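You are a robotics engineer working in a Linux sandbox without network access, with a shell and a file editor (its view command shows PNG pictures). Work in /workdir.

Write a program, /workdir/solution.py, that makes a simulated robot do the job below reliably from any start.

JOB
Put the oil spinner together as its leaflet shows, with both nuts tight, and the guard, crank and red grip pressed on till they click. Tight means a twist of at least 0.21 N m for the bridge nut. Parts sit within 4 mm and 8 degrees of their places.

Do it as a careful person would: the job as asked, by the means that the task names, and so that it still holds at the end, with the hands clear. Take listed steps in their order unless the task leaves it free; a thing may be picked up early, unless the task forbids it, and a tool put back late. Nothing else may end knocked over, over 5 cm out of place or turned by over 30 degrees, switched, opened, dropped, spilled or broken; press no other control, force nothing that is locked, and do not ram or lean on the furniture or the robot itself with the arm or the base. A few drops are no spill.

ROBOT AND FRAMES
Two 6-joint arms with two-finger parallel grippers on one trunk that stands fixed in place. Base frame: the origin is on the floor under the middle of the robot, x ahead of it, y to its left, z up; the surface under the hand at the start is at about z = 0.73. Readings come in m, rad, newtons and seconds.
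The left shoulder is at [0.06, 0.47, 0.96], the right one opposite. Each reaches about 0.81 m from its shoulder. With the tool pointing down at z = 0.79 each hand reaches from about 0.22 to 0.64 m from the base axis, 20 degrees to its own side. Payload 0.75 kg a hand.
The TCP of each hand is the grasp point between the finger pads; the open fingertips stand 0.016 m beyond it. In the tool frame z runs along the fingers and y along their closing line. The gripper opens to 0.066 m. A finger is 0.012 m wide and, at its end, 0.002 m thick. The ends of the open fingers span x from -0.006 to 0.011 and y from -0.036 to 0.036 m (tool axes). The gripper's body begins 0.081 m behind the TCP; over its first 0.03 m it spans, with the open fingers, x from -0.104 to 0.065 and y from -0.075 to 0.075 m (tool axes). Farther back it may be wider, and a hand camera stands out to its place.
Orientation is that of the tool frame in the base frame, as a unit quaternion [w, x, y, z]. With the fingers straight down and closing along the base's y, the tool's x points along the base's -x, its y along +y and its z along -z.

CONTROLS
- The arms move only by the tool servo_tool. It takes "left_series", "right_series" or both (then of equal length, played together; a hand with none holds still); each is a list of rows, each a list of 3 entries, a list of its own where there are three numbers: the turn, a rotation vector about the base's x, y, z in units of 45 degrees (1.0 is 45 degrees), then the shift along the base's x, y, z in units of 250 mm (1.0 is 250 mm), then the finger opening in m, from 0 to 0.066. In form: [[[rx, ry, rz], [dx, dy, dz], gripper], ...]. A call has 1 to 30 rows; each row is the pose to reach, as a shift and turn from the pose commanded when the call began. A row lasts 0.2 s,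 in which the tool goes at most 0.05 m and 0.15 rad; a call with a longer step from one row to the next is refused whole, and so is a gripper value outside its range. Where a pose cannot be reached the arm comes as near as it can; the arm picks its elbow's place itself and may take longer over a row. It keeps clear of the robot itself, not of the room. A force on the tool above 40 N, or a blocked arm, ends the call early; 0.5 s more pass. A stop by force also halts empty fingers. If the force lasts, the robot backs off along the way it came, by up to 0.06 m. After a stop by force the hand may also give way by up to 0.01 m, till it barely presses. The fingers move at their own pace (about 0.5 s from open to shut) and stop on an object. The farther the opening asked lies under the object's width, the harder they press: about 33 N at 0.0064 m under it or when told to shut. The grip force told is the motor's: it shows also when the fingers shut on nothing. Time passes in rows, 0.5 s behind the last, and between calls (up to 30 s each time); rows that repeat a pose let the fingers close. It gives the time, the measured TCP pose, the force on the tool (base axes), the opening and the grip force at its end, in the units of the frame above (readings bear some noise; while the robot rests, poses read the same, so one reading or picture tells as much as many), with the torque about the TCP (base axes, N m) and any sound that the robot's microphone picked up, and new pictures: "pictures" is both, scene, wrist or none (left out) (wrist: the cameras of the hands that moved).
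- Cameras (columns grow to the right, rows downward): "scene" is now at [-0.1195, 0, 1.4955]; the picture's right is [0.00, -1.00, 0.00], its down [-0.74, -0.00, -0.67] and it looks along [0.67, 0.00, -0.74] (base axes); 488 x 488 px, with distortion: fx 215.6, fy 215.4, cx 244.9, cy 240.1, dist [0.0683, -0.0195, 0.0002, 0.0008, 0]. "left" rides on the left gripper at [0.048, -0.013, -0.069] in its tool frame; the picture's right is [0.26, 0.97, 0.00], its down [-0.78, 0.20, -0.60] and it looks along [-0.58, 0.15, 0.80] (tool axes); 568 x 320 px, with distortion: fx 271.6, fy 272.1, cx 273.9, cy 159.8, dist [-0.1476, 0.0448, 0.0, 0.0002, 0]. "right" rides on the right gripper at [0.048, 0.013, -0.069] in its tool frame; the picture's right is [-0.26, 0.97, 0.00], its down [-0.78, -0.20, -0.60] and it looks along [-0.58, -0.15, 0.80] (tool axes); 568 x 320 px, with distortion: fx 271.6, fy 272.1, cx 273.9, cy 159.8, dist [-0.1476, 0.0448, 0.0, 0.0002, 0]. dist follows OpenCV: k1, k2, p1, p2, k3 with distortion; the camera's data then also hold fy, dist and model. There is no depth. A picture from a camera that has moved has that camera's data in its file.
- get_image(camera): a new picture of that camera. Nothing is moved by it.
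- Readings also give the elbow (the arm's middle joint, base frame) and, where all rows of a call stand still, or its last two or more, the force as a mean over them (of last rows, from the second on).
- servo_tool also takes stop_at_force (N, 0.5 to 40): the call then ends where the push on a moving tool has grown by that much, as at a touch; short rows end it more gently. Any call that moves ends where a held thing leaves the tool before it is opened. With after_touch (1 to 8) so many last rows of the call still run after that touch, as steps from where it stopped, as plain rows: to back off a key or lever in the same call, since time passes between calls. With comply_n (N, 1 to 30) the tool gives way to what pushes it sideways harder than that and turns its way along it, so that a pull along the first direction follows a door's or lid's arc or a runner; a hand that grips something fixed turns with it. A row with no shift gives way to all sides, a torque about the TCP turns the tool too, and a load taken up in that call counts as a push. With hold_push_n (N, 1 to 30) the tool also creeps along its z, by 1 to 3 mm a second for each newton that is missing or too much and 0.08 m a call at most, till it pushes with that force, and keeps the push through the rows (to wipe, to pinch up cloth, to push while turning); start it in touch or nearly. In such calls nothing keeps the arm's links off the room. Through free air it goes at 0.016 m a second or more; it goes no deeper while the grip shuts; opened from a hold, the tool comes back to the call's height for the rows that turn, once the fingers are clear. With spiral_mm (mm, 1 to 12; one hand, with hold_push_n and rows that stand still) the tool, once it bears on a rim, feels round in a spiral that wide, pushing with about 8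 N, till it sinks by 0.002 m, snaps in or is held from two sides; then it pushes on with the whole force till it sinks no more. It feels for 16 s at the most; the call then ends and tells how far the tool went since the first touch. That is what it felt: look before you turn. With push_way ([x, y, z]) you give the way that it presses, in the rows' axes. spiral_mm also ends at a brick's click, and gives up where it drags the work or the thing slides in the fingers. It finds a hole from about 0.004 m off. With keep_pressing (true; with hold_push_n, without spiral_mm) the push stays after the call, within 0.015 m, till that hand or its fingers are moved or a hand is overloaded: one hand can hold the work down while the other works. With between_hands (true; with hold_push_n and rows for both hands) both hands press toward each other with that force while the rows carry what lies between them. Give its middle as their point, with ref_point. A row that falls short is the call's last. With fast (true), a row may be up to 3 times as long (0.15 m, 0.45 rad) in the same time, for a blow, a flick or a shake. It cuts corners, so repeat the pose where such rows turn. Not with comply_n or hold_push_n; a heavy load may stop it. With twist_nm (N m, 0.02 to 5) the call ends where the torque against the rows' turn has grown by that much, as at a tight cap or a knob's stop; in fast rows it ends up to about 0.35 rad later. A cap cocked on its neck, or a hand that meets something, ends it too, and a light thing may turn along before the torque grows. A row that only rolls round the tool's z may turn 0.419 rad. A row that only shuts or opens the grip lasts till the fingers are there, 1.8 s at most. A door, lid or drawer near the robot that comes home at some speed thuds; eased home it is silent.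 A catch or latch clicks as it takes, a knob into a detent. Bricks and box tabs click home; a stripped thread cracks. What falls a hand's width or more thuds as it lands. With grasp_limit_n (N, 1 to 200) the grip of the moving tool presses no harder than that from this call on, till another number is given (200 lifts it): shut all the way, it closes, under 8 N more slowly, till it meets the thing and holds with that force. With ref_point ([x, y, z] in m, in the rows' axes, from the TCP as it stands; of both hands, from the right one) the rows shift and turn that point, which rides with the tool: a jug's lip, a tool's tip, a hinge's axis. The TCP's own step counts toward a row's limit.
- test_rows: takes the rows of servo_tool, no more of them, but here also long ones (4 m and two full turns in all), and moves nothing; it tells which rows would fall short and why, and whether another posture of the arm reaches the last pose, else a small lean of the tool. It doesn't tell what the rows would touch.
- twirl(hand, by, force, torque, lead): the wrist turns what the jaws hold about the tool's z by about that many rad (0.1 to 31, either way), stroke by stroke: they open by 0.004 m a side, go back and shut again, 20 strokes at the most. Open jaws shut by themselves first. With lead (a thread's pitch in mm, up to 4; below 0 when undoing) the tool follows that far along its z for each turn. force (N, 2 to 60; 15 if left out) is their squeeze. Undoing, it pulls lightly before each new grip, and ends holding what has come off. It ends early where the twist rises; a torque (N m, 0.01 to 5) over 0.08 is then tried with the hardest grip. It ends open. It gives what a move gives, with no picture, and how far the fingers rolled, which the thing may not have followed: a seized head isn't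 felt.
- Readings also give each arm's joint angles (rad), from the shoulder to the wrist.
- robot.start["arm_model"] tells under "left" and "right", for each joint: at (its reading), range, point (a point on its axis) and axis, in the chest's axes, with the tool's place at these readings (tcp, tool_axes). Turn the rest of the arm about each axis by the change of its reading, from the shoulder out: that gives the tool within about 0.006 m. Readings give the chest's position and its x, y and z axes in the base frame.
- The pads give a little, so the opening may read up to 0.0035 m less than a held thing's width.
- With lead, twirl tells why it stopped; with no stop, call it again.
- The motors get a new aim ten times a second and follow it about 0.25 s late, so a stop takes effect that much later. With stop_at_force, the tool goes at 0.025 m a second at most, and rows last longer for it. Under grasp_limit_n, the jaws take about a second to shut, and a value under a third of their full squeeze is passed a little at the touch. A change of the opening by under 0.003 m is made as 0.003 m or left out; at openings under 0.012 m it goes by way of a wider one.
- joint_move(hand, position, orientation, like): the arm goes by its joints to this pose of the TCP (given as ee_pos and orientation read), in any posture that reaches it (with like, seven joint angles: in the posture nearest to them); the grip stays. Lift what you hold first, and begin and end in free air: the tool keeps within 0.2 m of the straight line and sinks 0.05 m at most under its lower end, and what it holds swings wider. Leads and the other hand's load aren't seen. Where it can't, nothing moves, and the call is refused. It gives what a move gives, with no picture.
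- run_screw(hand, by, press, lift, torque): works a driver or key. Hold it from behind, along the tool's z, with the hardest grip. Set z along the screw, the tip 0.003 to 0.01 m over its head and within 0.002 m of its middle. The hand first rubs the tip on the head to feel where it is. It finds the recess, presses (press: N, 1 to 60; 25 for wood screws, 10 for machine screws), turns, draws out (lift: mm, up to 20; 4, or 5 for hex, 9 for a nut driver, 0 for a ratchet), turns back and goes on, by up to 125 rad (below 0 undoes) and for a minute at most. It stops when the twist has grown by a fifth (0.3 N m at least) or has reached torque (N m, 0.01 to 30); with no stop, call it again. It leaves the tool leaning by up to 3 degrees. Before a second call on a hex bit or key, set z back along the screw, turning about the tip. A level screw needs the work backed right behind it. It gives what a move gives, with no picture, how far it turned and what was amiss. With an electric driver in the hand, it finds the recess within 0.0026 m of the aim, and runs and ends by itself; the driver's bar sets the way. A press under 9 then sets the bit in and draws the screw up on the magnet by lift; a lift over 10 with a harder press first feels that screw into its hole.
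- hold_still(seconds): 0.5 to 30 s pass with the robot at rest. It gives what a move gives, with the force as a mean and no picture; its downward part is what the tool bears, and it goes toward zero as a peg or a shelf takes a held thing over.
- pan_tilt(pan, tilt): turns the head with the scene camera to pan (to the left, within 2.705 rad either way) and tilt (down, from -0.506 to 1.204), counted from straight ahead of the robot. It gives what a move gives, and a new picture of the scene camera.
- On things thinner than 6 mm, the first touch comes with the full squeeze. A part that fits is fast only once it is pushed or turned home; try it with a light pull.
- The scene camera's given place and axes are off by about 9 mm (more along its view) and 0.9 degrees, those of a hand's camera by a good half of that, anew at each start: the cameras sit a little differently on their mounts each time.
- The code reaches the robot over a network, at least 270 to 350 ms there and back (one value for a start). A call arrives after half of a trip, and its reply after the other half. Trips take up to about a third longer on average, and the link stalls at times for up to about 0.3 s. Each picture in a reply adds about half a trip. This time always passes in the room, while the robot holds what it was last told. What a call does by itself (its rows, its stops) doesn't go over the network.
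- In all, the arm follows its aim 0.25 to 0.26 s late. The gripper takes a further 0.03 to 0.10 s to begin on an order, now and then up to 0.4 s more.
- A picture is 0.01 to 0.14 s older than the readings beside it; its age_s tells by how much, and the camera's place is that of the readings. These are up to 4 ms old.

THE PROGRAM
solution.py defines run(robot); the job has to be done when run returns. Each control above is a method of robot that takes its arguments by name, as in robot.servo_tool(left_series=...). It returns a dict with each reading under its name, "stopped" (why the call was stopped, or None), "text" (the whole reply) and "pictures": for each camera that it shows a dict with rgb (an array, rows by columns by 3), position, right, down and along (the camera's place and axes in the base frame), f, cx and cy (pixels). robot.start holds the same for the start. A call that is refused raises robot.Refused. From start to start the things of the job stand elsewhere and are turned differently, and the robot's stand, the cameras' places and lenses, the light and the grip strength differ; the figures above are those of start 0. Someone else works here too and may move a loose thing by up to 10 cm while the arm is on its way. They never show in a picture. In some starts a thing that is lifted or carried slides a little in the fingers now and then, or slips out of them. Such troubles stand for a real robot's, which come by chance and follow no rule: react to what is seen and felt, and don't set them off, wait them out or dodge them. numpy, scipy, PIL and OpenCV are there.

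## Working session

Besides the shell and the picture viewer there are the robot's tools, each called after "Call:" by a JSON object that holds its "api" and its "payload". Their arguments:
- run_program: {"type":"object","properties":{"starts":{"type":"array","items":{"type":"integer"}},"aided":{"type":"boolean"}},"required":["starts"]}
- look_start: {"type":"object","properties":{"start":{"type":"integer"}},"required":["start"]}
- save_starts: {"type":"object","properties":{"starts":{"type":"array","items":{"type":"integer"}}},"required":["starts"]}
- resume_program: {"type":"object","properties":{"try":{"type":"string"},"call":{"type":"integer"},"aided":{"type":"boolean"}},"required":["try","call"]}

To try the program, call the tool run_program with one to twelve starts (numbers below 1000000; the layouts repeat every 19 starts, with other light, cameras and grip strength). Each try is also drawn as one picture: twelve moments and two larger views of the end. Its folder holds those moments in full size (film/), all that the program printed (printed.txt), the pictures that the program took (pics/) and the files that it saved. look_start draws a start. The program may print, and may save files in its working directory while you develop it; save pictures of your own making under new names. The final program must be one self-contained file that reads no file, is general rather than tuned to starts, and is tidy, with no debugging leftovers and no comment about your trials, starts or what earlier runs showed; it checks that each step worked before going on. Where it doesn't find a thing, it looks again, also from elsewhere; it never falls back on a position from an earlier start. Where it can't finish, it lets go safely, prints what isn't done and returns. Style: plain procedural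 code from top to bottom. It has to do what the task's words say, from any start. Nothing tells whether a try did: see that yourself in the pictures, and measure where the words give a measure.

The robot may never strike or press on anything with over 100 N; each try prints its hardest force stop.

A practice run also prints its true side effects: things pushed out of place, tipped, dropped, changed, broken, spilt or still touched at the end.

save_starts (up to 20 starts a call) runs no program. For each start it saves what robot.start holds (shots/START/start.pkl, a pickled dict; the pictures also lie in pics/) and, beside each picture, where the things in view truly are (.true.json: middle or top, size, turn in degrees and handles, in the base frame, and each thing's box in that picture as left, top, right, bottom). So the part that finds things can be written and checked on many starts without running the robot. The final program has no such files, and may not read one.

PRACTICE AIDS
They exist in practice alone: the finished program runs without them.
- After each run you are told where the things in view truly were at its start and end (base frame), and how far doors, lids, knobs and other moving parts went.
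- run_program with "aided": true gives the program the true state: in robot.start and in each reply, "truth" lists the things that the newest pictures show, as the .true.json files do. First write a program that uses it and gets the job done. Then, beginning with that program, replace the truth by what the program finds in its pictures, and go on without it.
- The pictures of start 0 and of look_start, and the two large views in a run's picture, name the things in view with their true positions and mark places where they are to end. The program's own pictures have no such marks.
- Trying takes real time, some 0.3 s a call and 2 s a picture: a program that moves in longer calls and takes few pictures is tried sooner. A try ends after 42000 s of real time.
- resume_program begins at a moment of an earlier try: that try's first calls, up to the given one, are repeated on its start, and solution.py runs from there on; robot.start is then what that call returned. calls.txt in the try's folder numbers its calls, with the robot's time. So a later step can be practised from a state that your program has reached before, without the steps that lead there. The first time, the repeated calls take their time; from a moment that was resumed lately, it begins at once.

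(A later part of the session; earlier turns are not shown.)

```bash
cd /workdir && cat src/a_math.py src/b_solids.py src/c_kit.py
```

```text
"""Puts the oil spinner together with two soft arms, guided by the hand cameras.

Every part has a small solid model. The models' outlines are fitted to the pictures,
which gives the places of the parts, of the base and of the hands themselves.
"""
import cv2
import numpy as np
from scipy.ndimage import maximum_filter
from scipy.spatial import cKDTree
from scipy.spatial.transform import Rotation

MM = 0.001
DEG = np.pi / 180
UP = np.array([0.0, 0.0, 1.0])
HANDS = ('left', 'right')
OTHER = {'left': 'right', 'right': 'left'}


# ---------------------------------------------------------------- frames

def unit(v):
    return v / np.maximum(np.linalg.norm(v, axis=-1, keepdims=True), 1e-12)


def rot(vector):
    return cv2.Rodrigues(np.array(vector, float))[0]


def rotvec(matrix):
    return Rotation.from_matrix(matrix[:3, :3]).as_rotvec()


def frame(place=(0, 0, 0), turn=(0, 0, 0)):
    """A 4 x 4 pose from a place and a rotation (vector or matrix)."""
    pose = np.eye(4)
    pose[:3, :3] = turn if np.ndim(turn) == 2 else rot(turn)
    pose[:3, 3] = place
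    return pose


def about_x(angle):
    return frame(turn=(angle, 0, 0))


def about_y(angle):
    return frame(turn=(0, angle, 0))


def about_z(angle):
    return frame(turn=(0, 0, angle))


def inverse(pose):
    return frame(-pose[:3, :3].T @ pose[:3, 3], pose[:3, :3].T)


def carry(pose, points):
    return np.asarray(points) @ pose[:3, :3].T + pose[:3, 3]


def nudged(pose, shift=(0, 0, 0), turn=(0, 0, 0), pivot=None):
    """The pose turned about a pivot (its own origin if none) and shifted, in the outer frame's axes."""
    pivot = pose[:3, 3] if pivot is None else pivot
    matrix = rot(turn)
    return frame(pivot + matrix @ (pose[:3, 3] - pivot) + shift, matrix @ pose[:3, :3])


def raised(pose, height):
    return frame(pose[:3, 3] + UP * height, pose[:3, :3])


def turn_onto(a, b):
    """The shortest rotation vector that takes direction a to direction b."""
    axis = np.cross(a, b)
    return unit(axis + [1e-12, 0, 0]) * np.arctan2(np.linalg.norm(axis), np.dot(a, b))


def bearing_of(v):
    return np.arctan2(v[1], v[0])


def wrapped(angle):
    return (angle + np.pi) % (2 * np.pi) - np.pi


def expect(condition, complaint):
    if not condition:
        raise RuntimeError(complaint)


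# ---------------------------------------------------------------- solid models

COLOURS = ('grey', 'green', 'orange', 'yellow', 'red', 'black', 'white')
FACES = np.array([[0, 3, 2, 1], [4, 5, 6, 7], [0, 1, 5, 4], [1, 2, 6, 5], [2, 3, 7, 6], [3, 0, 4, 7]])
BLOCK_EDGES = [(0, 1, 0, 2), (1, 2, 0, 3), (2, 3, 0, 4), (3, 0, 0, 5), (4, 5, 1, 2), (5, 6, 1, 3),
               (6, 7, 1, 4), (7, 4, 1, 5), (0, 4, 5, 2), (1, 5, 2, 3), (2, 6, 3, 4), (3, 7, 4, 5)]


def lathe(colour, profile, x=0.0, y=0.0, kind='solid'):
    """A round solid from its (radius, height) corners in mm, counter-clockwise."""
    corners = np.array(profile, float) * MM
    step = np.roll(corners, -1, 0) - corners
    at, (r, high), low = np.array([x, y, 0]) * MM, corners.max(0), corners[:, 1].min()
    return {'colour': colour, 'kind': kind, 'corners': corners, 'at': at, 'bounds': at + [(-r, -r, low), (r, r, high)],
            'normals': unit(np.stack([step[:, 1], -step[:, 0]], 1))}


def tube(colour, inner, outer, low, high, x=0.0, y=0.0, bevel=0.0, kind='solid'):
    top = [(outer, high - bevel), (outer - bevel, high)] if bevel else [(outer, high)]
    return lathe(colour, [(inner, low), (outer, low)] + top + [(inner, high)], x, y, kind)


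def block(colour, bottom, low, high, top=None, edges=BLOCK_EDGES):
    """A six-sided solid between two rectangles (x0, x1, y0, y1), in mm."""
    points = np.array([(r[i], r[j], z) for r, z in ((bottom, low), (top or bottom, high))
                       for i, j in ((0, 2), (1, 2), (1, 3), (0, 3))], float) * MM
    quads = points[FACES]
    normals = unit(np.cross(quads[:, 2] - quads[:, 0], quads[:, 3] - quads[:, 1]))
    return {'colour': colour, 'kind': 'solid', 'points': points, 'normals': normals,
            'offsets': np.sum(normals * quads[:, 0], 1), 'edges': edges, 'bounds': (points.min(0), points.max(0))}


def along(a, b, gap):
    count = max(1, int(np.linalg.norm(b - a) / gap))
    return a + np.outer((np.arange(count) + 0.5) / count, b - a)


def block_outline(solid, eye, gap):
    front = solid['normals'] @ eye > solid['offsets']
    for i, j, f, g in solid['edges']:
        if front[f] != front[g]:
            a, b = solid['points'][i], solid['points'][j]
            yield (along(a, b, gap), unit(b - a), solid['normals'][f if front[f] else g],
                   solid['normals'][f] + solid['normals'][g], 1.0)


def lathe_outline(solid, eye, gap):
    corners, normals, at = solid['corners'], solid['normals'], solid['at']
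    eye = eye - at
    for i, (r, z) in enumerate(corners):
        before, after = normals[i - 1], normals[i]
        bend = np.arctan2(before[0] * after[1] - before[1] * after[0], before @ after)
        if solid['kind'] == 'hole' and r > corners[0, 0]:
            continue
        if r > 0 and bend > 0.01:
            count = max(8, int(2 * np.pi * r / gap))
            angle = np.arange(count) * 2 * np.pi / count
            out = np.stack([np.cos(angle), np.sin(angle), 0 * angle], 1)
            points = out * r + UP * z
            n0, n1 = out * before[0] + UP * before[1], out * after[0] + UP * after[1]
            f0, f1 = np.sum(n0 * (eye - points), 1) > 0, np.sum(n1 * (eye - points), 1) > 0
            weight = np.where(f0 != f1, 1.0, 0.4 * (f0 & (bend > 1.2)))
            keep = weight > 0
            yield ((points + at)[keep], np.cross(UP, out)[keep], (n0 * f0[:, None] + n1 * f1[:, None])[keep],
                   (n0 + n1)[keep], weight[keep])
        r1, z1 = corners[(i + 1) % len(corners)]
        if after[0] > 0.3 and abs(z1 - z) > 0.6 * gap:
            cosine = (after[0] * r + after[1] * (z - eye[2])) / (after[0] * np.hypot(eye[0], eye[1]) + 1e-12)
            for side in (-1, 1) if abs(cosine) < 1 else ():
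                angle = bearing_of(eye) + side * np.arccos(cosine)
                out = np.array([np.cos(angle), np.sin(angle), 0])
                a, b, normal = at + out * r + UP * z, at + out * r1 + UP * z1, out * after[0] + UP * after[1]
                yield along(a, b, gap), unit(b - a), normal, normal, 1.0


def outline(model, eye, gap):
    """Rows of point, tangent, facing normal, outward direction, weight, colour and solid along a model's edges."""
    rows = [np.zeros((0, 15))]
    for number, solid in enumerate(model):
        for points, tangent, facing, outward, weight in (
                block_outline if 'points' in solid else lathe_outline)(solid, eye, gap):
            part = np.empty((len(points), 15))
            part[:, :3], part[:, 3:6], part[:, 6:9], part[:, 9:12] = points, tangent, facing, outward
            part[:, 12], part[:, 13], part[:, 14] = weight, COLOURS.index(solid['colour']), number
            rows.append(part)
    return np.concatenate(rows)


def hidden_by(model, points, eye):
    """Which of the points the model hides from the eye (all in the model's frame)."""
    hidden = np.zeros(len(points), bool)
    ray = eye - points + 1e-9
    for solid in model:
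        if solid['kind'] != 'solid':
            continue
        if 'points' in solid:
            speed = ray @ solid['normals'].T
            t = (solid['offsets'] - points @ solid['normals'].T) / speed
            hidden |= np.where(speed < 0, t, 0).max(1).clip(0) < np.where(speed > 0, t, 1).min(1).clip(None, 1)
            continue
        p = points - solid['at']
        a, b, c = (ray[:, :2] ** 2).sum(1), (ray[:, :2] * p[:, :2]).sum(1), (p[:, :2] ** 2).sum(1)
        for (r0, z0), (r1, z1) in zip(solid['corners'], np.roll(solid['corners'], -1, 0)):
            if z0 == z1:
                t = (z0 - p[:, 2]) / ray[:, 2]
                square = a * t * t + 2 * b * t + c
                hidden |= (t > 0) & (t < 1) & ((square - r0 * r0) * (square - r1 * r1) < 0)
            elif r0 + r1 > 0:
                slope = (r1 - r0) / (z1 - z0)
                u, v = r0 + slope * (p[:, 2] - z0), slope * ray[:, 2]
                qa, qb = a - v * v, b - u * v
                disc = qb * qb - qa * (c - u * u)
                for sign in (-1, 1):
                    t = (sign * np.sqrt(np.abs(disc)) - qb) / qa
                    z = p[:, 2] + t * ray[:, 2]
                    hidden |= (disc > 0) & (t > 0) & (t < 1) & ((z - z0) * (z - z1) < 0)
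    return hidden



def surface(model, gap=5 * MM):
    """Points strewn over a model's faces."""
    found = []
    for solid in model:
        if 'points' in solid:
            for a, b, c, d in solid['points'][FACES[1:]]:
                for s in np.linspace(0, 1, int(np.linalg.norm(d - a) / gap) + 2):
                    found.append(np.linspace(a + (d - a) * s, b + (c - b) * s, int(np.linalg.norm(b - a) / gap) + 2))
        elif solid['kind'] != 'hole':
            for a, b in zip(solid['corners'], np.roll(solid['corners'], -1, 0)):
                for r, z in np.linspace(a, b, int(np.linalg.norm(b - a) / gap) + 1, endpoint=False):
                    angle = np.linspace(0, 2 * np.pi, int(2 * np.pi * r / gap) + 3, endpoint=False)
                    found.append(solid['at'] + np.stack([r * np.cos(angle), r * np.sin(angle), z + 0 * angle], 1))
    return np.concatenate(found)


def within(points, low, high):
    return points[:, ((points > low[:, None]) & (points < high[:, None])).all(0)]


def gaps_to(model, pose, cloud, most=30 * MM):
    """For each solid of a model (a round one taken as the ring round it) the gap to a cloud of 3 x n points."""
    bounds = np.array([solid['bounds'] for solid in model]) + [[-most], [most]]
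    cloud = within(pose[:3, :3].T @ (cloud - pose[:3, 3:]), bounds[:, 0].min(0), bounds[:, 1].max(0))
    gaps = np.full(len(model), most)
    for k, solid in enumerate(model if cloud.size else ()):
        points = within(cloud, *bounds[k])
        if 'points' in solid:
            beyond = solid['normals'] @ points - solid['offsets'][:, None]
        else:
            (r0, z0), (r1, z1) = solid['corners'].min(0), solid['corners'].max(0)
            r = np.hypot(*(points[:2] - solid['at'][:2, None]))
            beyond = np.stack([r - r1, r0 - r, points[2] - z1, z0 - points[2]])
        gaps[k] = np.min(np.sqrt((np.maximum(beyond, 0) ** 2).sum(0)) + np.minimum(beyond.max(0), 0), initial=most)
    return gaps


# ---------------------------------------------------------------- the kit and the hand

BOARD, TABLE = 0.738, 0.730
POST = 88.3
NUT = {'gates': (178,), 'loose': 171.3, 'turns': 0, 'holds': [(0, 0, 11, 29, 0), (0, 0, 13, 29, 0.6), (0, 0, 15, 29, 1.5)],
       'model': [tube('black', 4.25, 14.6, 4.5, 14.8, bevel=1.2), tube('black', 4.25, 9, 0, 4.5),
                 tube('yellow', 4.25, 8.75, 14.8, 15)]}

# In the leaflet's order, all in mm. seat: the part's place on the base, from the foot of the spindle.
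# gates: heights at which it meets a guide on its way down (the base, unless guides names others).
# turns: in how many ways it looks the same when turned about its axis (0: in any). holds: where the pads
# can take it (back, aside, up), its width there and how much worse that is than the best hold.
# loose: its height before it is fastened. top: the face that the fingertips can press, and their opening for that.
KIT = {
    'base': {'seat': (0, 0, 0), 'turns': 1, 'model': [
        block('green', (-123.4, 74.5, -104.5, 104.5), 3.5, 10.4), tube('green', 0, 44.7, 11, 44, bevel=1.4),
        tube('grey', 0, 4.85, 44, 112.7, bevel=2), tube('black', 17.5, 21.2, 11.3, 15, -96.2),
        *[tube('grey', 0, 6.9, 11, 151.6, 0, y) for y in (POST, -POST)],
        *[tube('grey', 0, 3.7, 151.6, 178, 0, y, bevel=1.5) for y in (POST, -POST)],
        *[tube('grey', 0, 2.5, 11, 58.5, -73.4, y, bevel=1.2) for y in (10.7, -10.7)]]},
    'cup': {'seat': (-96.3, 0, 12), 'gates': (50, 18), 'turns': 0, 'holds': [(0, 0, 20, 35, 0)], 'model': [
        lathe('yellow', [(0, 0), (15.9, 0), (17.6, 27), (14.5, 27), (14.5, 3), (0, 3)])]},
    'pan': {'seat': (0, 0, 44), 'gates': (113, 59), 'turns': 1,
            'holds': [(0, 0, 14, 21.6, 0), (0, 0, 16, 21.6, 0.8), (0, 66.2, 16, 3, 3), (0, -66.2, 16, 3, 3)], 'model': [
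        lathe('grey', [(10.8, 0), (67.7, 0), (67.7, 28), (64.8, 28), (64.8, 3), (10.8, 3)]),
        tube('grey', 5.4, 10.8, 0, 14.3),
        *[block('grey', (-93.6, -67, *span), 0, top) for *span, top in ((-6.8, -5, 9.9), (-5, 5, 3), (5, 6.8, 9.9))]]},
    'bush': {'seat': (0, 0, 58.3), 'gates': (113,), 'turns': 0, 'holds': [(0, 0, 11, 26, 0), (0, 0, 13, 26, 0.6)],
             'model': [tube('white', 5.45, 13, 0.3, 13.9)]},
    'basket': {'seat': (0, 0, 72.3), 'gates': (113,), 'turns': 0,
               'holds': [(0, 0, 75, 11.8, 0), (0, 0, 90, 11.8, 0.6)], 'model': [
        lathe('grey', [(0, 0), (53.3, 0), (54, 48.6), (51.6, 48.6), (51.6, 3), (0, 3)]),
        tube('grey', 0, 10, 3, 46), tube('grey', 0, 5.9, 46, 118, bevel=1.5)]},
    'guard': {'seat': (0, 0, 65), 'gates': (121, 72), 'guides': ('pan',), 'turns': 0,
              'holds': [(0, side, up, 2.1, 0.3 * (up - 57)) for side in (66.4, -66.4) for up in (57, 60)], 'model': [
        lathe('orange', [(69, 0), (72.7, 0), (72.7, 11.6), (65.3, 11.6), (65.3, 7.4), (69, 7.4)]),
        tube('grey', 65.3, 67.4, 11.6, 66, kind='clear')]},
    'lid': {'seat': (0, 0, 124.1), 'gates': (190,), 'guides': ('basket',), 'turns': 0,
            'holds': [(0, 0, 21, 33.8, 0)], 'model': [
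        lathe('orange', [(16.9, 0), (63, 0), (63, 6.5), (67.6, 6.5), (67.6, 9.7), (16.9, 9.7)]),
        tube('orange', 7.4, 16.9, 0, 24)]},
    'bridge': {'seat': (0, 0, 151.6), 'gates': (190, 178), 'turns': 2,
               'holds': [(back, 0, up, 33.8, (back / 40) ** 2 + 0.2 * (up - 11) ** 2)
                         for back in (0, 25, 45, 60) for up in (11, 13, 14.5)], 'model': [
        block('green', (-16.9, 16.9, -103.5, 103.5), 0.3, 11.7),
        *[tube('green', r, r + 3, 0, 12, 0, y, kind='hole') for r, y in ((10.5, 0), (4.8, POST), (4.8, -POST))]]},
    'right nut': {'seat': (0, -POST, 163.6), **NUT},
    'left nut': {'seat': (0, POST, 163.6), **NUT},
    'bearing': {'seat': (0, 0, 150.8), 'gates': (190,), 'guides': ('basket', 'bridge'), 'turns': 0,
                'loose': 185, 'top': (20.8, 19), 'lying': 100,
                'holds': [(0, 0, 17, 30, 0), (0, 0, 13, 30, 1), (0, 0, 10.5, 30, 1.5)], 'model': [
        lathe('yellow', [(6.55, 0), (8.6, 0), (9.7, 1.5), (9.7, 12.8), (15, 12.8), (15, 20.8), (6.55, 20.8)])]},
    'crank': {'seat': (0, 0, 178.2), 'gates': (190,), 'guides': ('basket',), 'turns': 1, 'loose': 182, 'top': (19.5, 8),
              'holds': [(0, 0, 13, 27.6, 0), (0, 0, 21, 27.6, 1.5)], 'model': [
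        tube('black', 0, 13.8, 0, 19.5, bevel=1), block('black', (9, 59.3, -9.8, 9.8), 1.5, 11),
        tube('grey', 0, 3.9, 11, 28, 48.7, bevel=1.2)]},
    'grip': {'seat': (48.7, 0, 190.2), 'gates': (206,), 'guides': ('crank',), 'turns': 0, 'loose': 198, 'top': (33, 6),
             'lying': 85, 'holds': [(0, 0, 26, 24.2, 0), (0, 0, 8, 20, 2.5)], 'model': [
        lathe('red', [(0, 0), (9, 0), (10, 1.2), (10.01, 17.3), (12.15, 24.4), (11.95, 30), (8.6, 33), (0, 33)])]},
}
PARTS = list(KIT)[1:]
NUTS = ('right nut', 'left nut')
CLICKING = ('guard', 'crank', 'grip')
FASTENED = CLICKING + NUTS + ('bearing',)
SMALL = ('cup', 'bush', 'bearing', 'grip') + NUTS
CLOUDS = {name: surface(KIT[name]['model']) for name in KIT}
MIDDLES = {name: (cloud.min(0) + cloud.max(0)) / 2 for name, cloud in CLOUDS.items()}
GRASPS = {}
SIZES = {name: np.linalg.norm(cloud - MIDDLES[name], axis=1).max() for name, cloud in CLOUDS.items()}

# The hand in its tool frame. A finger's sections: z, x from and to, y from and to (outward from the pad).
PAD = np.array([3.2, 0, 8.5]) * MM
FINGERTIP = np.array([3.5, 0, 15.3]) * MM
FINGER_CORNER = np.array([8, 0, 15.3]) * MM
FINGER_EDGE = np.array([10.9, 0, 3.3]) * MM
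WIDE = 0.066
FINGER = [(15.3, -1.5, 8.5, 0, 1.8), (-22, -14.5, 16, 3.6, 17.9), (-48, -26, 28, 4, 26), (-79, -26, 26, 4, 26)]
HAND_BODY = [block('black', (-22, 21, -75, 75), -110, -79), block('black', (-39, 22, -26, 26), -165, -88),
             block('black', (20, 65, -23, 23), -91, -68), block('black', (-105, -39, -27, 27), -140, -93),
             block('black', (-36, 36, -36, 36), -230, -150)]
FOREARM_BODY = [block('black', (-32, 32, -32, 32), 0, 300)]
ROBOT_CLOUD = surface([block('black', (90, 174, -600, 600), 790, 834)]
                      + [tube('black', 0, 75, 833, 990, 60, y) for y in (470, -470)], 12 * MM)

# Room that is left to the leaflet's stand behind the base, and to the other kits beside the board.
SURROUNDINGS = surface([block('white', (118, 120, -260, 260), -8, 265, (208, 210, -260, 260)),
                        block('white', (25, 250, -580, -508), -8, 62), block('white', (70, 250, -800, -580), -8, 175)],
                       12 * MM)


def fingers(opening, pieces=3):
    """The two fingers as blocks, from the tips upward."""
    solids = []
    for low, high in zip(FINGER[1:pieces + 1], FINGER):
        for side in (1, -1):
            bottom, top = [(x0, x1, *sorted(side * (opening / 2 / MM + y) for y in span))
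                           for _, x0, x1, *span in (low, high)]
            solids.append(block('black', bottom, low[0], high[0], top, BLOCK_EDGES[4:] if high[0] > 0 else []))
    return solids


HAND_CORNERS = np.concatenate([solid['points'] for solid in fingers(0) + HAND_BODY])
```

```bash
cd /workdir && cat src/d_vision.py src/e_state.py
```

```text
# ---------------------------------------------------------------- fitting models to pictures

def project(view, points):
    """Pixels of points given in the camera's frame."""
    k1, k2, p1, p2, k3 = view['dist']
    depth = np.maximum(points[..., 2], 1e-4)
    x, y = np.clip(points[..., 0] / depth, -1.8, 1.8), np.clip(points[..., 1] / depth, -1.8, 1.8)
    r2 = x * x + y * y
    gain = 1 + r2 * (k1 + r2 * (k2 + r2 * k3))
    return np.stack([x * gain + 2 * p1 * x * y + p2 * (r2 + 2 * x * x),
                     y * gain + p1 * (r2 + 2 * y * y) + 2 * p2 * x * y], -1) * view['focal'] + view['centre']


def in_sight(view, points):
    """Which points (in the camera's frame) fall into the picture and beside the hand's own fingers."""
    pixel = project(view, points)
    height, width = view['open'].shape
    inside = (points[..., 2] > 0.02) & (pixel > 4).all(-1) & (pixel < (width - 5, height - 5)).all(-1)
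    inside[inside] = view['open'][pixel[inside][:, 1].astype(int), pixel[inside][:, 0].astype(int)]
    return inside


def ramp(value, low, high):
    return np.clip((value - low) / (high - low), 0, 1)


def colour_maps(image):
    """How well each pixel suits each of COLOURS, in percent."""
    hue, sat, val = cv2.split(cv2.cvtColor(cv2.GaussianBlur(image, (0, 0), 0.8) + 2, cv2.COLOR_RGB2HSV))
    hue = np.where(hue > 300, hue - 360, hue)
    maps = {'grey': ramp(sat, 0.6, 0.4),
            'green': ramp(hue, 100, 125) * ramp(hue, 195, 175) * ramp(sat, 0.2, 0.35),
            'orange': ramp(hue, 8, 15) * ramp(hue, 38, 32) * ramp(sat, 0.5, 0.65),
            'yellow': ramp(hue, 28, 35) * ramp(hue, 70, 58) * ramp(sat, 0.55, 0.72),
            'red': ramp(hue, -20, -10) * ramp(hue, 16, 10) * ramp(sat, 0.5, 0.65),
            'black': ramp(val, 90, 50) * ramp(sat, 0.7, 0.5),
            'white': ramp(sat, 0.35, 0.22) * ramp(val, 50, 100)}
    return np.stack([100 * maps[name] for name in COLOURS]).astype(np.uint8)


def new_view(picture):
    image = picture['rgb']
    return {'image': image, 'colours': colour_maps(np.float32(image)), 'maps': {}, 'open': np.ones(image.shape[:2], bool),
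            'focal': np.array([picture['f'], picture.get('fy', picture['f'])]),
            'centre': np.array([picture['cx'], picture['cy']]), 'dist': picture.get('dist', np.zeros(5))}


def search_maps(view, spread):
    """Edge strength in eight directions, then the colour maps, in percent and smeared over about 'spread' pixels."""
    maps = view['maps']
    if 'edges' not in maps:
        soft = cv2.GaussianBlur(np.log(np.float32(view['image']) + 20), (0, 0), 0.7)
        gx, gy = cv2.Sobel(soft, -1, 1, 0) / 8, cv2.Sobel(soft, -1, 0, 1) / 8
        xx, xy, yy = (gx * gx).sum(2), (gx * gy).sum(2), (gy * gy).sum(2)
        slope = [np.sqrt(np.abs(xx * np.cos(a) ** 2 + xy * np.sin(2 * a) + yy * np.sin(a) ** 2)).astype(np.float32)
                 for a in np.arange(8) * np.pi / 8]
        across = [np.maximum(slope[i] - 1.5 * slope[i - 4] - 0.005, 0) for i in range(8)]
        maps['edges'] = [np.uint8(100 * g / (g + 0.04) + 0.5) for g in across]
    if spread not in maps:
        disc = cv2.getStructuringElement(cv2.MORPH_ELLIPSE, (2 * int(spread * 0.7) + 1,) * 2)
        layers = [cv2.GaussianBlur(np.float32(layer), (0, 0), spread * 0.6)
                  for layer in [cv2.dilate(edges, disc) for edges in maps['edges']] + list(view['colours'])]
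        layers[:8] = [edges - 0.7 * cv2.blur(edges, (int(6 * spread) + 9,) * 2) for edges in layers[:8]]
        maps[spread] = np.rint(layers).astype(np.int8)
    return maps[spread]


def visible_edges(items, poses, gap_px):
    """For each item (view, model, weight) the edge points that its picture should show."""
    outlines = []
    for (view, model, weight), pose in zip(items, poses):
        eye = inverse(pose)[:3, 3]
        rows = outline(model if weight else [], eye, gap_px * max(np.linalg.norm(eye), 0.07) / view['focal'][0])
        outlines.append(rows[in_sight(view, carry(pose, rows[:, :3]))])
    owner = np.concatenate([np.full(len(rows), k) for k, rows in enumerate(outlines)])
    lifted = np.concatenate([carry(pose, rows[:, :3] + rows[:, 6:9] * 0.3 * MM) for rows, pose in zip(outlines, poses)])
    seen = np.ones(len(owner), bool)
    for (view, model, _), pose in zip(items, poses):
        test, back = seen & np.array([item[0] is view for item in items])[owner], inverse(pose)
        seen[test] = ~hidden_by(model, carry(back, lifted[test]), back[:3, 3])
    found = []
    for k, ((view, _, weight), pose) in enumerate(zip(items, poses)):
        rows = outlines[k][seen[owner == k]]
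        points = carry(pose, rows[:, :3])
        pixel = project(view, points)
        tangent = project(view, points + rows[:, 3:6] @ pose[:3, :3].T * 1e-4) - pixel
        outward = project(view, points + rows[:, 9:12] @ pose[:3, :3].T * 1e-4) - pixel
        normal = unit(tangent)[:, ::-1] * (1, -1)
        normal *= np.where(np.sum(normal * outward, 1) < 0, -1, 1)[:, None]
        length = np.linalg.norm(tangent, axis=1) * points[:, 2] / (1e-4 * view['focal'][0])
        moves = [axis + 0 * points for axis in np.eye(3)] + [np.cross(axis, points - pose[:3, 3]) for axis in np.eye(3)]
        found.append({'pixel': pixel, 'normal': normal, 'colour': rows[:, 13].astype(int), 'solid': rows[:, 14],
                      'weight': weight * rows[:, 12] * np.minimum(length, 1),
                      'slope': (project(view, points + np.array(moves) * 1e-5) - pixel).transpose(1, 2, 0) / 1e-5})
    return found


def suitability(view, edges, moves, spread):
    """How well an outline suits the picture's edges and colours after each of some small moves (6 x n)."""
    maps = search_maps(view, spread)
    height, width = maps.shape[1:]
    u, v = [edges['pixel'][:, k, None].astype(np.float32) + 0.5
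            + edges['slope'][:, k].astype(np.float32) @ moves.astype(np.float32) for k in (0, 1)]
    direction = np.round(np.arctan2(*edges['normal'].T[::-1]) / (np.pi / 8)).astype(int) % 8
    total = 0
    for layer, side, gain in ((direction, 0, 1.0), (8 + edges['colour'], -1, 0.5), (8 + edges['colour'], 1, -0.3)):
        step = (edges['normal'] * side * (1.5 + 0.5 * spread)).astype(np.float32)
        index = (np.clip(u + step[:, :1], 0, width - 1).astype(np.int32)
                 + width * (np.clip(v + step[:, 1:], 0, height - 1).astype(np.int32) + height * layer[:, None]))
        total = total + gain * edges['weight'].astype(np.float32) @ maps.take(index).astype(np.float32)
    return total / 100


def coarse_fit(items, poses_of, twists, spreads):
    """Random search, ever narrower, for the x at which edges and colours suit the pictures best."""
    random = np.random.default_rng(0)
    x = np.zeros(twists.shape[2])
    scatter = np.eye(len(x)) * 1.2
    for spread in spreads:
        found, origin = visible_edges(items, poses_of(x), 6), x
        amount = sum(edges['weight'].sum() for edges in found) + 1e-9
        for _ in range(2):
            tries = x + random.standard_normal((700, len(x))) @ scatter.T
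            tries[0] = x
            score = sum(suitability(item[0], edges, twist @ (tries - origin).T, spread) / amount
                        for item, edges, twist in zip(items, found, twists) if len(edges['pixel']))
            best = tries[np.argsort(0.002 * (tries ** 2).sum(1) - score)[:30]]
            x = best[:6].mean(0)
            scatter = np.linalg.cholesky(0.8 * (best - x).T @ (best - x) / 30 + 0.2 * scatter @ scatter.T)
    return x


def nearest_edges(view, edges, reach):
    """Along each edge point's normal: the offset to the likeliest edge in the picture, and its clearness."""
    half = int(2.5 * reach) + 3
    steps = np.arange(-half, half + 0.1, 0.5)
    line = edges['pixel'][:, None] + edges['normal'][:, None] * steps[:, None]
    tangent, image = (edges['normal'][:, ::-1] * (1, -1))[:, None], np.float32(view['image'])
    strip = sum(cv2.remap(image, (line + tangent * k).astype(np.float32), None, cv2.INTER_CUBIC,
                          borderMode=cv2.BORDER_REPLICATE) for k in (-1.2, 0, 1.2)) / 3
    change = strip[:, 3:] - strip[:, :-3]
    slope = np.sqrt((change ** 2).sum(2) + 3 * ((change - change.mean(2, keepdims=True)) ** 2).sum(2))
    left, mid, right = slope[:, :-2], slope[:, 1:-1], slope[:, 2:]
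    offset = steps[2:-3] + 0.25 + np.clip(0.25 * (right - left) / np.maximum(2 * mid - left - right, 1e-6), -0.3, 0.3)
    floor = 5 + 0.08 * strip[:, 2:-3].mean(2)
    clear = mid ** 2 / (mid ** 2 + floor ** 2) * ((mid >= left) & (mid > right))
    pick = np.argmax(clear * mid ** 0.5 * np.exp(-0.5 * (offset / reach) ** 2), 1)[:, None]
    return np.take_along_axis(offset, pick, 1)[:, 0], np.take_along_axis(clear, pick, 1)[:, 0]


def fit(items, poses_of, size):
    """Finds the x (in units of its expected scatter) for which the items' outlines lie on the pictures' edges.

    poses_of(x) gives each item's pose in its camera's frame. Returns x, its covariance and, for each item,
    how much outline is in view, how much of that lies on an edge and how much has its colour.
    """
    before = np.array(poses_of(np.zeros(size)))
    change = (np.array([poses_of(step) for step in np.eye(size) * 1e-3]) - before) / 1e-3
    spin = change[..., :3, :3] @ before[:, :3, :3].transpose(0, 2, 1)
    twists = np.concatenate([change[..., :3, 3], spin[..., [2, 0, 1], [1, 2, 0]]], 2).transpose(1, 2, 0)
    fitted = [item[2] > 0 for item in items]
    effects = twists[fitted] * [[1], [1], [1], [0.05], [0.05], [0.05]]
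    strengths, ways = np.linalg.svd(np.concatenate(effects), full_matrices=False)[1:]
    ways = ways[:max(1, np.sum(strengths > 1 * MM))].T
    widest = np.max(np.linalg.norm(effects, 2, (1, 2)) / np.linalg.norm(before[fitted, :3, 3], axis=1))
    spreads = (16, 10, 6, 3, 1.5)[int(widest < 3.5 * DEG) + int(widest < 0.8 * DEG):]
    x = ways @ coarse_fit(items, lambda few: poses_of(ways @ few), twists @ ways, spreads)
    for reach in (2.5, 2.0, 1.5, 1.2, 1.2, 1.2):
        normal_matrix, pull, marks = np.eye(size), -x, np.zeros((len(items), 3))
        for (view, _, _), edges, twist, mark in zip(items, visible_edges(items, poses_of(x), 3), twists, marks):
            if len(edges['pixel']) < 2:
                continue
            offset, clear = nearest_edges(view, edges, reach)
            weight = edges['weight'] * clear / (1 + (offset / (0.7 * reach)) ** 2) ** 2
            rows = np.c_[np.einsum('ij,ijk->ik', edges['normal'], edges['slope']), offset,
                         edges['normal'], np.ones(len(offset))]
            for solid in np.unique(edges['solid']):
                # Each solid may look a little shifted or swollen; the last three columns take that up.
                sums = rows.T @ (rows * (weight * (edges['solid'] == solid))[:, None])
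                sums /= 1 + sums[9, 9] / 80
                sums = sums[:7, :7] - sums[:7, 7:] @ np.linalg.solve(sums[7:, 7:] + np.diag([16, 16, 4]), sums[7:, :7])
                normal_matrix = normal_matrix + twist.T @ sums[:6, :6] @ twist
                pull = pull + twist.T @ sums[:6, 6]
            u, v = np.round(edges['pixel'] - 2 * edges['normal']).astype(int).T
            mark[:] = edges['weight'] @ np.c_[rows[:, 9], clear * np.exp(-0.3 * offset ** 2),
                                              view['colours'][edges['colour'], v, u] / 100]
        x = x + np.linalg.solve(normal_matrix, pull)
    return x, np.linalg.inv(normal_matrix), marks


# ---------------------------------------------------------------- the arms and what is known of the room

SHOULDER = {'left': np.array([0.06, 0.47, 0.96]), 'right': np.array([0.06, -0.47, 0.96])}
MIRROR = {'left': np.array([-1, 1, 1, -1, 1, -1.0]), 'right': np.ones(6)}
UPPER_ARM, FOREARM, HAND_LENGTH, BEND = 0.3059, 0.3, 0.1997, 0.196
LOWEST = np.array([-3.054, -1.815, 0.035, -3.054, -1.8326, -3.054])
HIGHEST = np.array([3.054, 1.2217, 3.1067, 3.054, 2.199, 3.054])

# How far an arm's readings may be off: joint offsets, shift of the arm, fixed error of the tool,
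# error of the tool that changes with the posture, sag of the shoulder.
ARM_SCATTER = np.r_[np.array([1.2, 0.6, 0.6, 3, 2, 3]) * DEG, [4 * MM] * 3, [0.7 * MM] * 3, [0.3 * DEG] * 3,
                    [0.5 * MM] * 3, [0.15 * DEG] * 3, 0.7 * DEG]

# All errors and places form one estimate with one covariance; SLOTS tells whose rows are which.
SLOTS = {**{hand: np.arange(22) + 22 * k for k, hand in enumerate(HANDS)},
         **{name: np.arange(6) + 44 + 6 * k for k, name in enumerate(KIT)}}
COVARIANCE = np.zeros((44 + 6 * len(KIT),) * 2)
ARMS = {}       # hand -> readings, errors, camera mount and last command
THINGS = {}     # name -> 'on' (table, base or a hand) and 'pose' (in the frame of that)
ROOM = {}       # the robot, the places to keep out of, the part whose turn it is and those that are fast


def forearm_pose(hand, joints):
    q = joints * MIRROR[hand]
    return frame(SHOULDER[hand], UP * q[0]) @ about_y(q[1] + BEND) @ frame(UP * UPPER_ARM, (0, q[2] - BEND, 0))


def forward(hand, joints):
    q = joints * MIRROR[hand]
    return (forearm_pose(hand, joints) @ frame(UP * FOREARM, UP * q[3]) @ about_y(q[4])
            @ frame(UP * HAND_LENGTH, UP * q[5]))


def backward(hand, poses):
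    """The joints, elbow up and wrist bent forward, for one pose or many; the arm is straight where it is too far."""
    x, y, z = np.moveaxis(poses[..., :3, 3] - poses[..., :3, 2] * HAND_LENGTH - SHOULDER[hand], -1, 0)
    bend = np.arccos(np.clip((x * x + y * y + z * z - UPPER_ARM ** 2 - FOREARM ** 2) / (2 * UPPER_ARM * FOREARM), -1, 1))
    lean = np.arctan2(np.hypot(x, y), z) - np.arctan2(FOREARM * np.sin(bend), UPPER_ARM + FOREARM * np.cos(bend))
    waist = np.arctan2(y, x)
    a, b = waist[..., None], (lean + bend)[..., None]
    ahead = np.cos(a) * poses[..., 0, :3] + np.sin(a) * poses[..., 1, :3]
    aside = np.cos(a) * poses[..., 1, :3] - np.sin(a) * poses[..., 0, :3]
    under = np.cos(b) * ahead - np.sin(b) * poses[..., 2, :3]
    along_arm = np.sin(b) * ahead + np.cos(b) * poses[..., 2, :3]
    return MIRROR[hand] * np.stack([waist, lean - BEND, bend + BEND, np.arctan2(aside[..., 2], under[..., 2]),
                                    np.arccos(np.clip(along_arm[..., 2], -1, 1)),
                                    np.arctan2(along_arm[..., 1], -along_arm[..., 0])], -1)


def joint_errors(errors, joints):
    stretch = 0.5 * (np.sin(joints[..., 1:2] + BEND) + np.sin(joints[..., 1:2] + joints[..., 2:3])) - 0.5
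    return errors[:6] + stretch * (0, errors[21], 0, 0, 0, 0)


def tool_error(errors):
    return frame(errors[9:12] + errors[15:18], errors[12:15] + errors[18:21])


def tool_pose(hand, arm=None, change=0):
    """Where the tool truly is at the arm's readings."""
    arm, errors = arm or ARMS[hand], ARMS[hand]['errors'] + change
    return (frame(errors[6:9]) @ forward(hand, arm['joints'] + joint_errors(errors, arm['joints']))
            @ arm['rest'] @ tool_error(errors))


def joints_for(hand, pose):
    """The readings at which the tool truly has this pose."""
    errors = ARMS[hand]['errors']
    joints = backward(hand, frame(-errors[6:9]) @ pose @ inverse(tool_error(errors)))
    return joints - joint_errors(errors, joints)


def pose_at(hand, joints):
    return tool_pose(hand, {'joints': joints, 'rest': np.eye(4)})


def take_readings(reply):
    if ROOM['part'] in CLICKING and any(sound in str(reply.get('heard')) for sound in ('snap', 'click')):
        ROOM['fast'].add(ROOM['part'])
    for hand, arm in ARMS.items():
        if hand + '_joint angles' in reply:
            w, x, y, z = reply[hand + '_orientation']
            read = frame(reply[hand + '_ee_pos'], Rotation.from_quat([x, y, z, w]).as_matrix())
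            arm['joints'] = np.delete(np.array(reply[hand + '_joint angles']), 2)
            arm['rest'] = inverse(forward(hand, arm['joints'])) @ read
            arm['opening'] = reply[hand + '_opening']
            arm['force'] = np.array(reply.get(hand + '_mean force', reply[hand + '_ft_force']))
            arm['torque'] = np.array(reply[hand + '_wrist_torque'])
    return reply


def holding(hand):
    return next((name for name, thing in THINGS.items() if thing['on'] == hand), None)


def things_on(support):
    return [name for name, thing in THINGS.items() if thing['on'] == support]


def varied(name, change):
    """A thing's pose on its support, shifted and turned (about the pads, its foot or its middle)."""
    thing = THINGS[name]
    pivot = PAD if thing['on'] in HANDS else carry(thing['pose'], MIDDLES[name] * (thing['on'] == 'table'))
    return nudged(thing['pose'], change[SLOTS[name][:3]], change[SLOTS[name][3:]], pivot)


def pose_of(name, tools=None, change=np.zeros(len(COVARIANCE))):
    support = THINGS[name]['on']
    if support in HANDS:
        return (tools[support] if tools else tool_pose(support)) @ varied(name, change)
    return (pose_of('base', tools, change) if support == 'base' else np.eye(4)) @ varied(name, change)


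def middle_of(name):
    return carry(pose_of(name), MIDDLES[name])


def doubt(name, shift, turn, spin=np.zeros(3)):
    """Allows for a thing to have moved by so many mm and degrees along and about its support's axes, and one more."""
    rows = SLOTS[name]
    COVARIANCE[rows, rows] += np.r_[np.ones(3) * shift * MM, np.ones(3) * turn * DEG] ** 2 + 1e-12
    COVARIANCE[np.ix_(rows[3:], rows[3:])] += np.outer(spin, spin) * DEG ** 2


def believe(name, support, pose, shift, turn):
    THINGS[name] = {'on': support, 'pose': pose}
    COVARIANCE[SLOTS[name]] = COVARIANCE[:, SLOTS[name]] = 0
    doubt(name, shift, turn)


def hand_view(hand):
    """A new picture of a hand's camera, with the readings that go with it and the hand's own fingers masked."""
    view = new_view(take_readings(ROOM['robot'].get_image(camera=hand))['pictures'][hand])
    view.update(hand=hand, arms={each: dict(ARMS[each]) for each in HANDS})
    mask_fingers(view)
    return view


def scene_view():
    picture = ROOM['robot'].get_image(camera='scene')['pictures']['scene']
    left, _, right = np.linalg.svd(np.stack([picture['right'], picture['down'], picture['along']], 1))
    return {**new_view(picture), 'pose': frame(picture['position'], left @ right)}


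def forget_postures(view):
    """Lets what was learnt of the tools' passing errors fade by how far the arms have moved since."""
    for hand, arm in ARMS.items():
        joints, rows = view['arms'][hand]['joints'], SLOTS[hand][15:21]
        keep = np.exp(-np.abs(joints - arm['seen at']) @ (2, 2, 2, 1, 1, 0.5) - 0.02)
        COVARIANCE[rows] *= keep
        COVARIANCE[:, rows] *= keep
        COVARIANCE[rows, rows] += (1 - keep ** 2) * ARM_SCATTER[15:21] ** 2
        arm['errors'][15:21] *= keep
        arm['seen at'] = joints


def mask_fingers(view):
    covered = np.zeros(view['open'].shape, np.uint8)
    for solid in fingers(view['arms'][view['hand']]['opening']):
        corners = carry(inverse(ARMS[view['hand']]['mount']), solid['points'])
        slices = np.linspace(corners[:4], corners[4:], 5)
        for pair in np.concatenate([slices[:-1], slices[1:]], 1):
            if pair[:, 2].min() > 0.01:
                cv2.fillConvexPoly(covered, cv2.convexHull(project(view, pair).astype(np.int32)), 1)
    view['open'] = cv2.dilate(covered, np.ones((7, 7), np.uint8)) == 0


def camera_pose(view):
    if 'hand' not in view:
        return view['pose']
    return tool_pose(view['hand'], view['arms'][view['hand']]) @ ARMS[view['hand']]['mount']


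def in_line(eye, name, other):
    """Whether the other thing may hide some of the named one."""
    a, b = middle_of(name) - eye, middle_of(other) - eye
    far, near = np.linalg.norm(a), np.linalg.norm(b)
    return (near - SIZES[other] < far + SIZES[name]
            and np.linalg.norm(a / far - b / near) < 1.2 * (SIZES[name] / far + SIZES[other] / near))


def weigh(views, names):
    """Fits the named things and the arms' errors to hand pictures, and tells how well the first fits; changes nothing."""
    entries, rows = [], [SLOTS[name] for name in names]
    for k, view in enumerate(views):
        eye, other = camera_pose(view)[:3, 3], OTHER[view['hand']]
        entries += [(k, name, KIT[name]['model'], float(name in names)) for name in THINGS
                    if any(in_line(eye, wanted, name) for wanted in names)]
        at_work = np.linalg.norm(tool_pose(other, view['arms'][other])[:3, 3] - eye) < 0.3
        entries += [(k, other, fingers(view['arms'][other]['opening']) + HAND_BODY, 0.5)] * int(at_work)
        rows += [SLOTS[view['hand']]] + [SLOTS[other]] * int(at_work or holding(other) in names)
    rows = np.unique(np.concatenate(rows))
    root = np.linalg.cholesky(COVARIANCE[np.ix_(rows, rows)])
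    basis = np.linalg.solve(root, COVARIANCE[rows]).T

    def poses_of(x):
        change = basis @ x
        tools = [{hand: tool_pose(hand, view['arms'][hand], change[SLOTS[hand]]) for hand in HANDS} for view in views]
        eyes = [inverse(both[view['hand']] @ ARMS[view['hand']]['mount']) for both, view in zip(tools, views)]
        return [eyes[k] @ (tools[k][name] if name in HANDS else pose_of(name, tools[k], change))
                for k, name, _, _ in entries]

    x, covariance, marks = fit([(views[k], model, weight) for k, _, model, weight in entries], poses_of, len(rows))
    amount, edge, colour = marks[[entry[1] == names[0] for entry in entries]].sum(0)
    return {'change': basis @ x, 'learnt': basis @ (np.eye(len(x)) - covariance) @ basis.T,
            'edges': edge / (amount + 6), 'colour': colour / (amount + 1e-9), 'surprise': x @ x}


def merit(trial):
    return trial['edges'] - 0.003 * trial['surprise']


def adopt(trial):
    for hand in HANDS:
        ARMS[hand]['errors'] = ARMS[hand]['errors'] + trial['change'][SLOTS[hand]]
    for name in THINGS:
        THINGS[name]['pose'] = varied(name, trial['change'])
    COVARIANCE[:] -= trial['learnt']


def observe(views, names, least=0.5, jump=None):
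    """Learns from the pictures if they show the first of the named things about where it is thought to be.

    It may also have made a jump of so many mm and degrees, if that suits the pictures clearly better.
    """
    forget_postures(views[-1])
    trial, steady = weigh(views, names), COVARIANCE.copy()
    if jump and merit(trial) < 0.84:
        doubt(names[0], *jump)
        jumped = weigh(views, names)
        if merit(jumped) > max(merit(trial) + 0.04, 0.58):
            trial = jumped
        else:
            COVARIANCE[:] = steady
    if merit(trial) >= least:
        adopt(trial)
    for view in views:
        view['maps'].clear()
    return merit(trial) >= least
```

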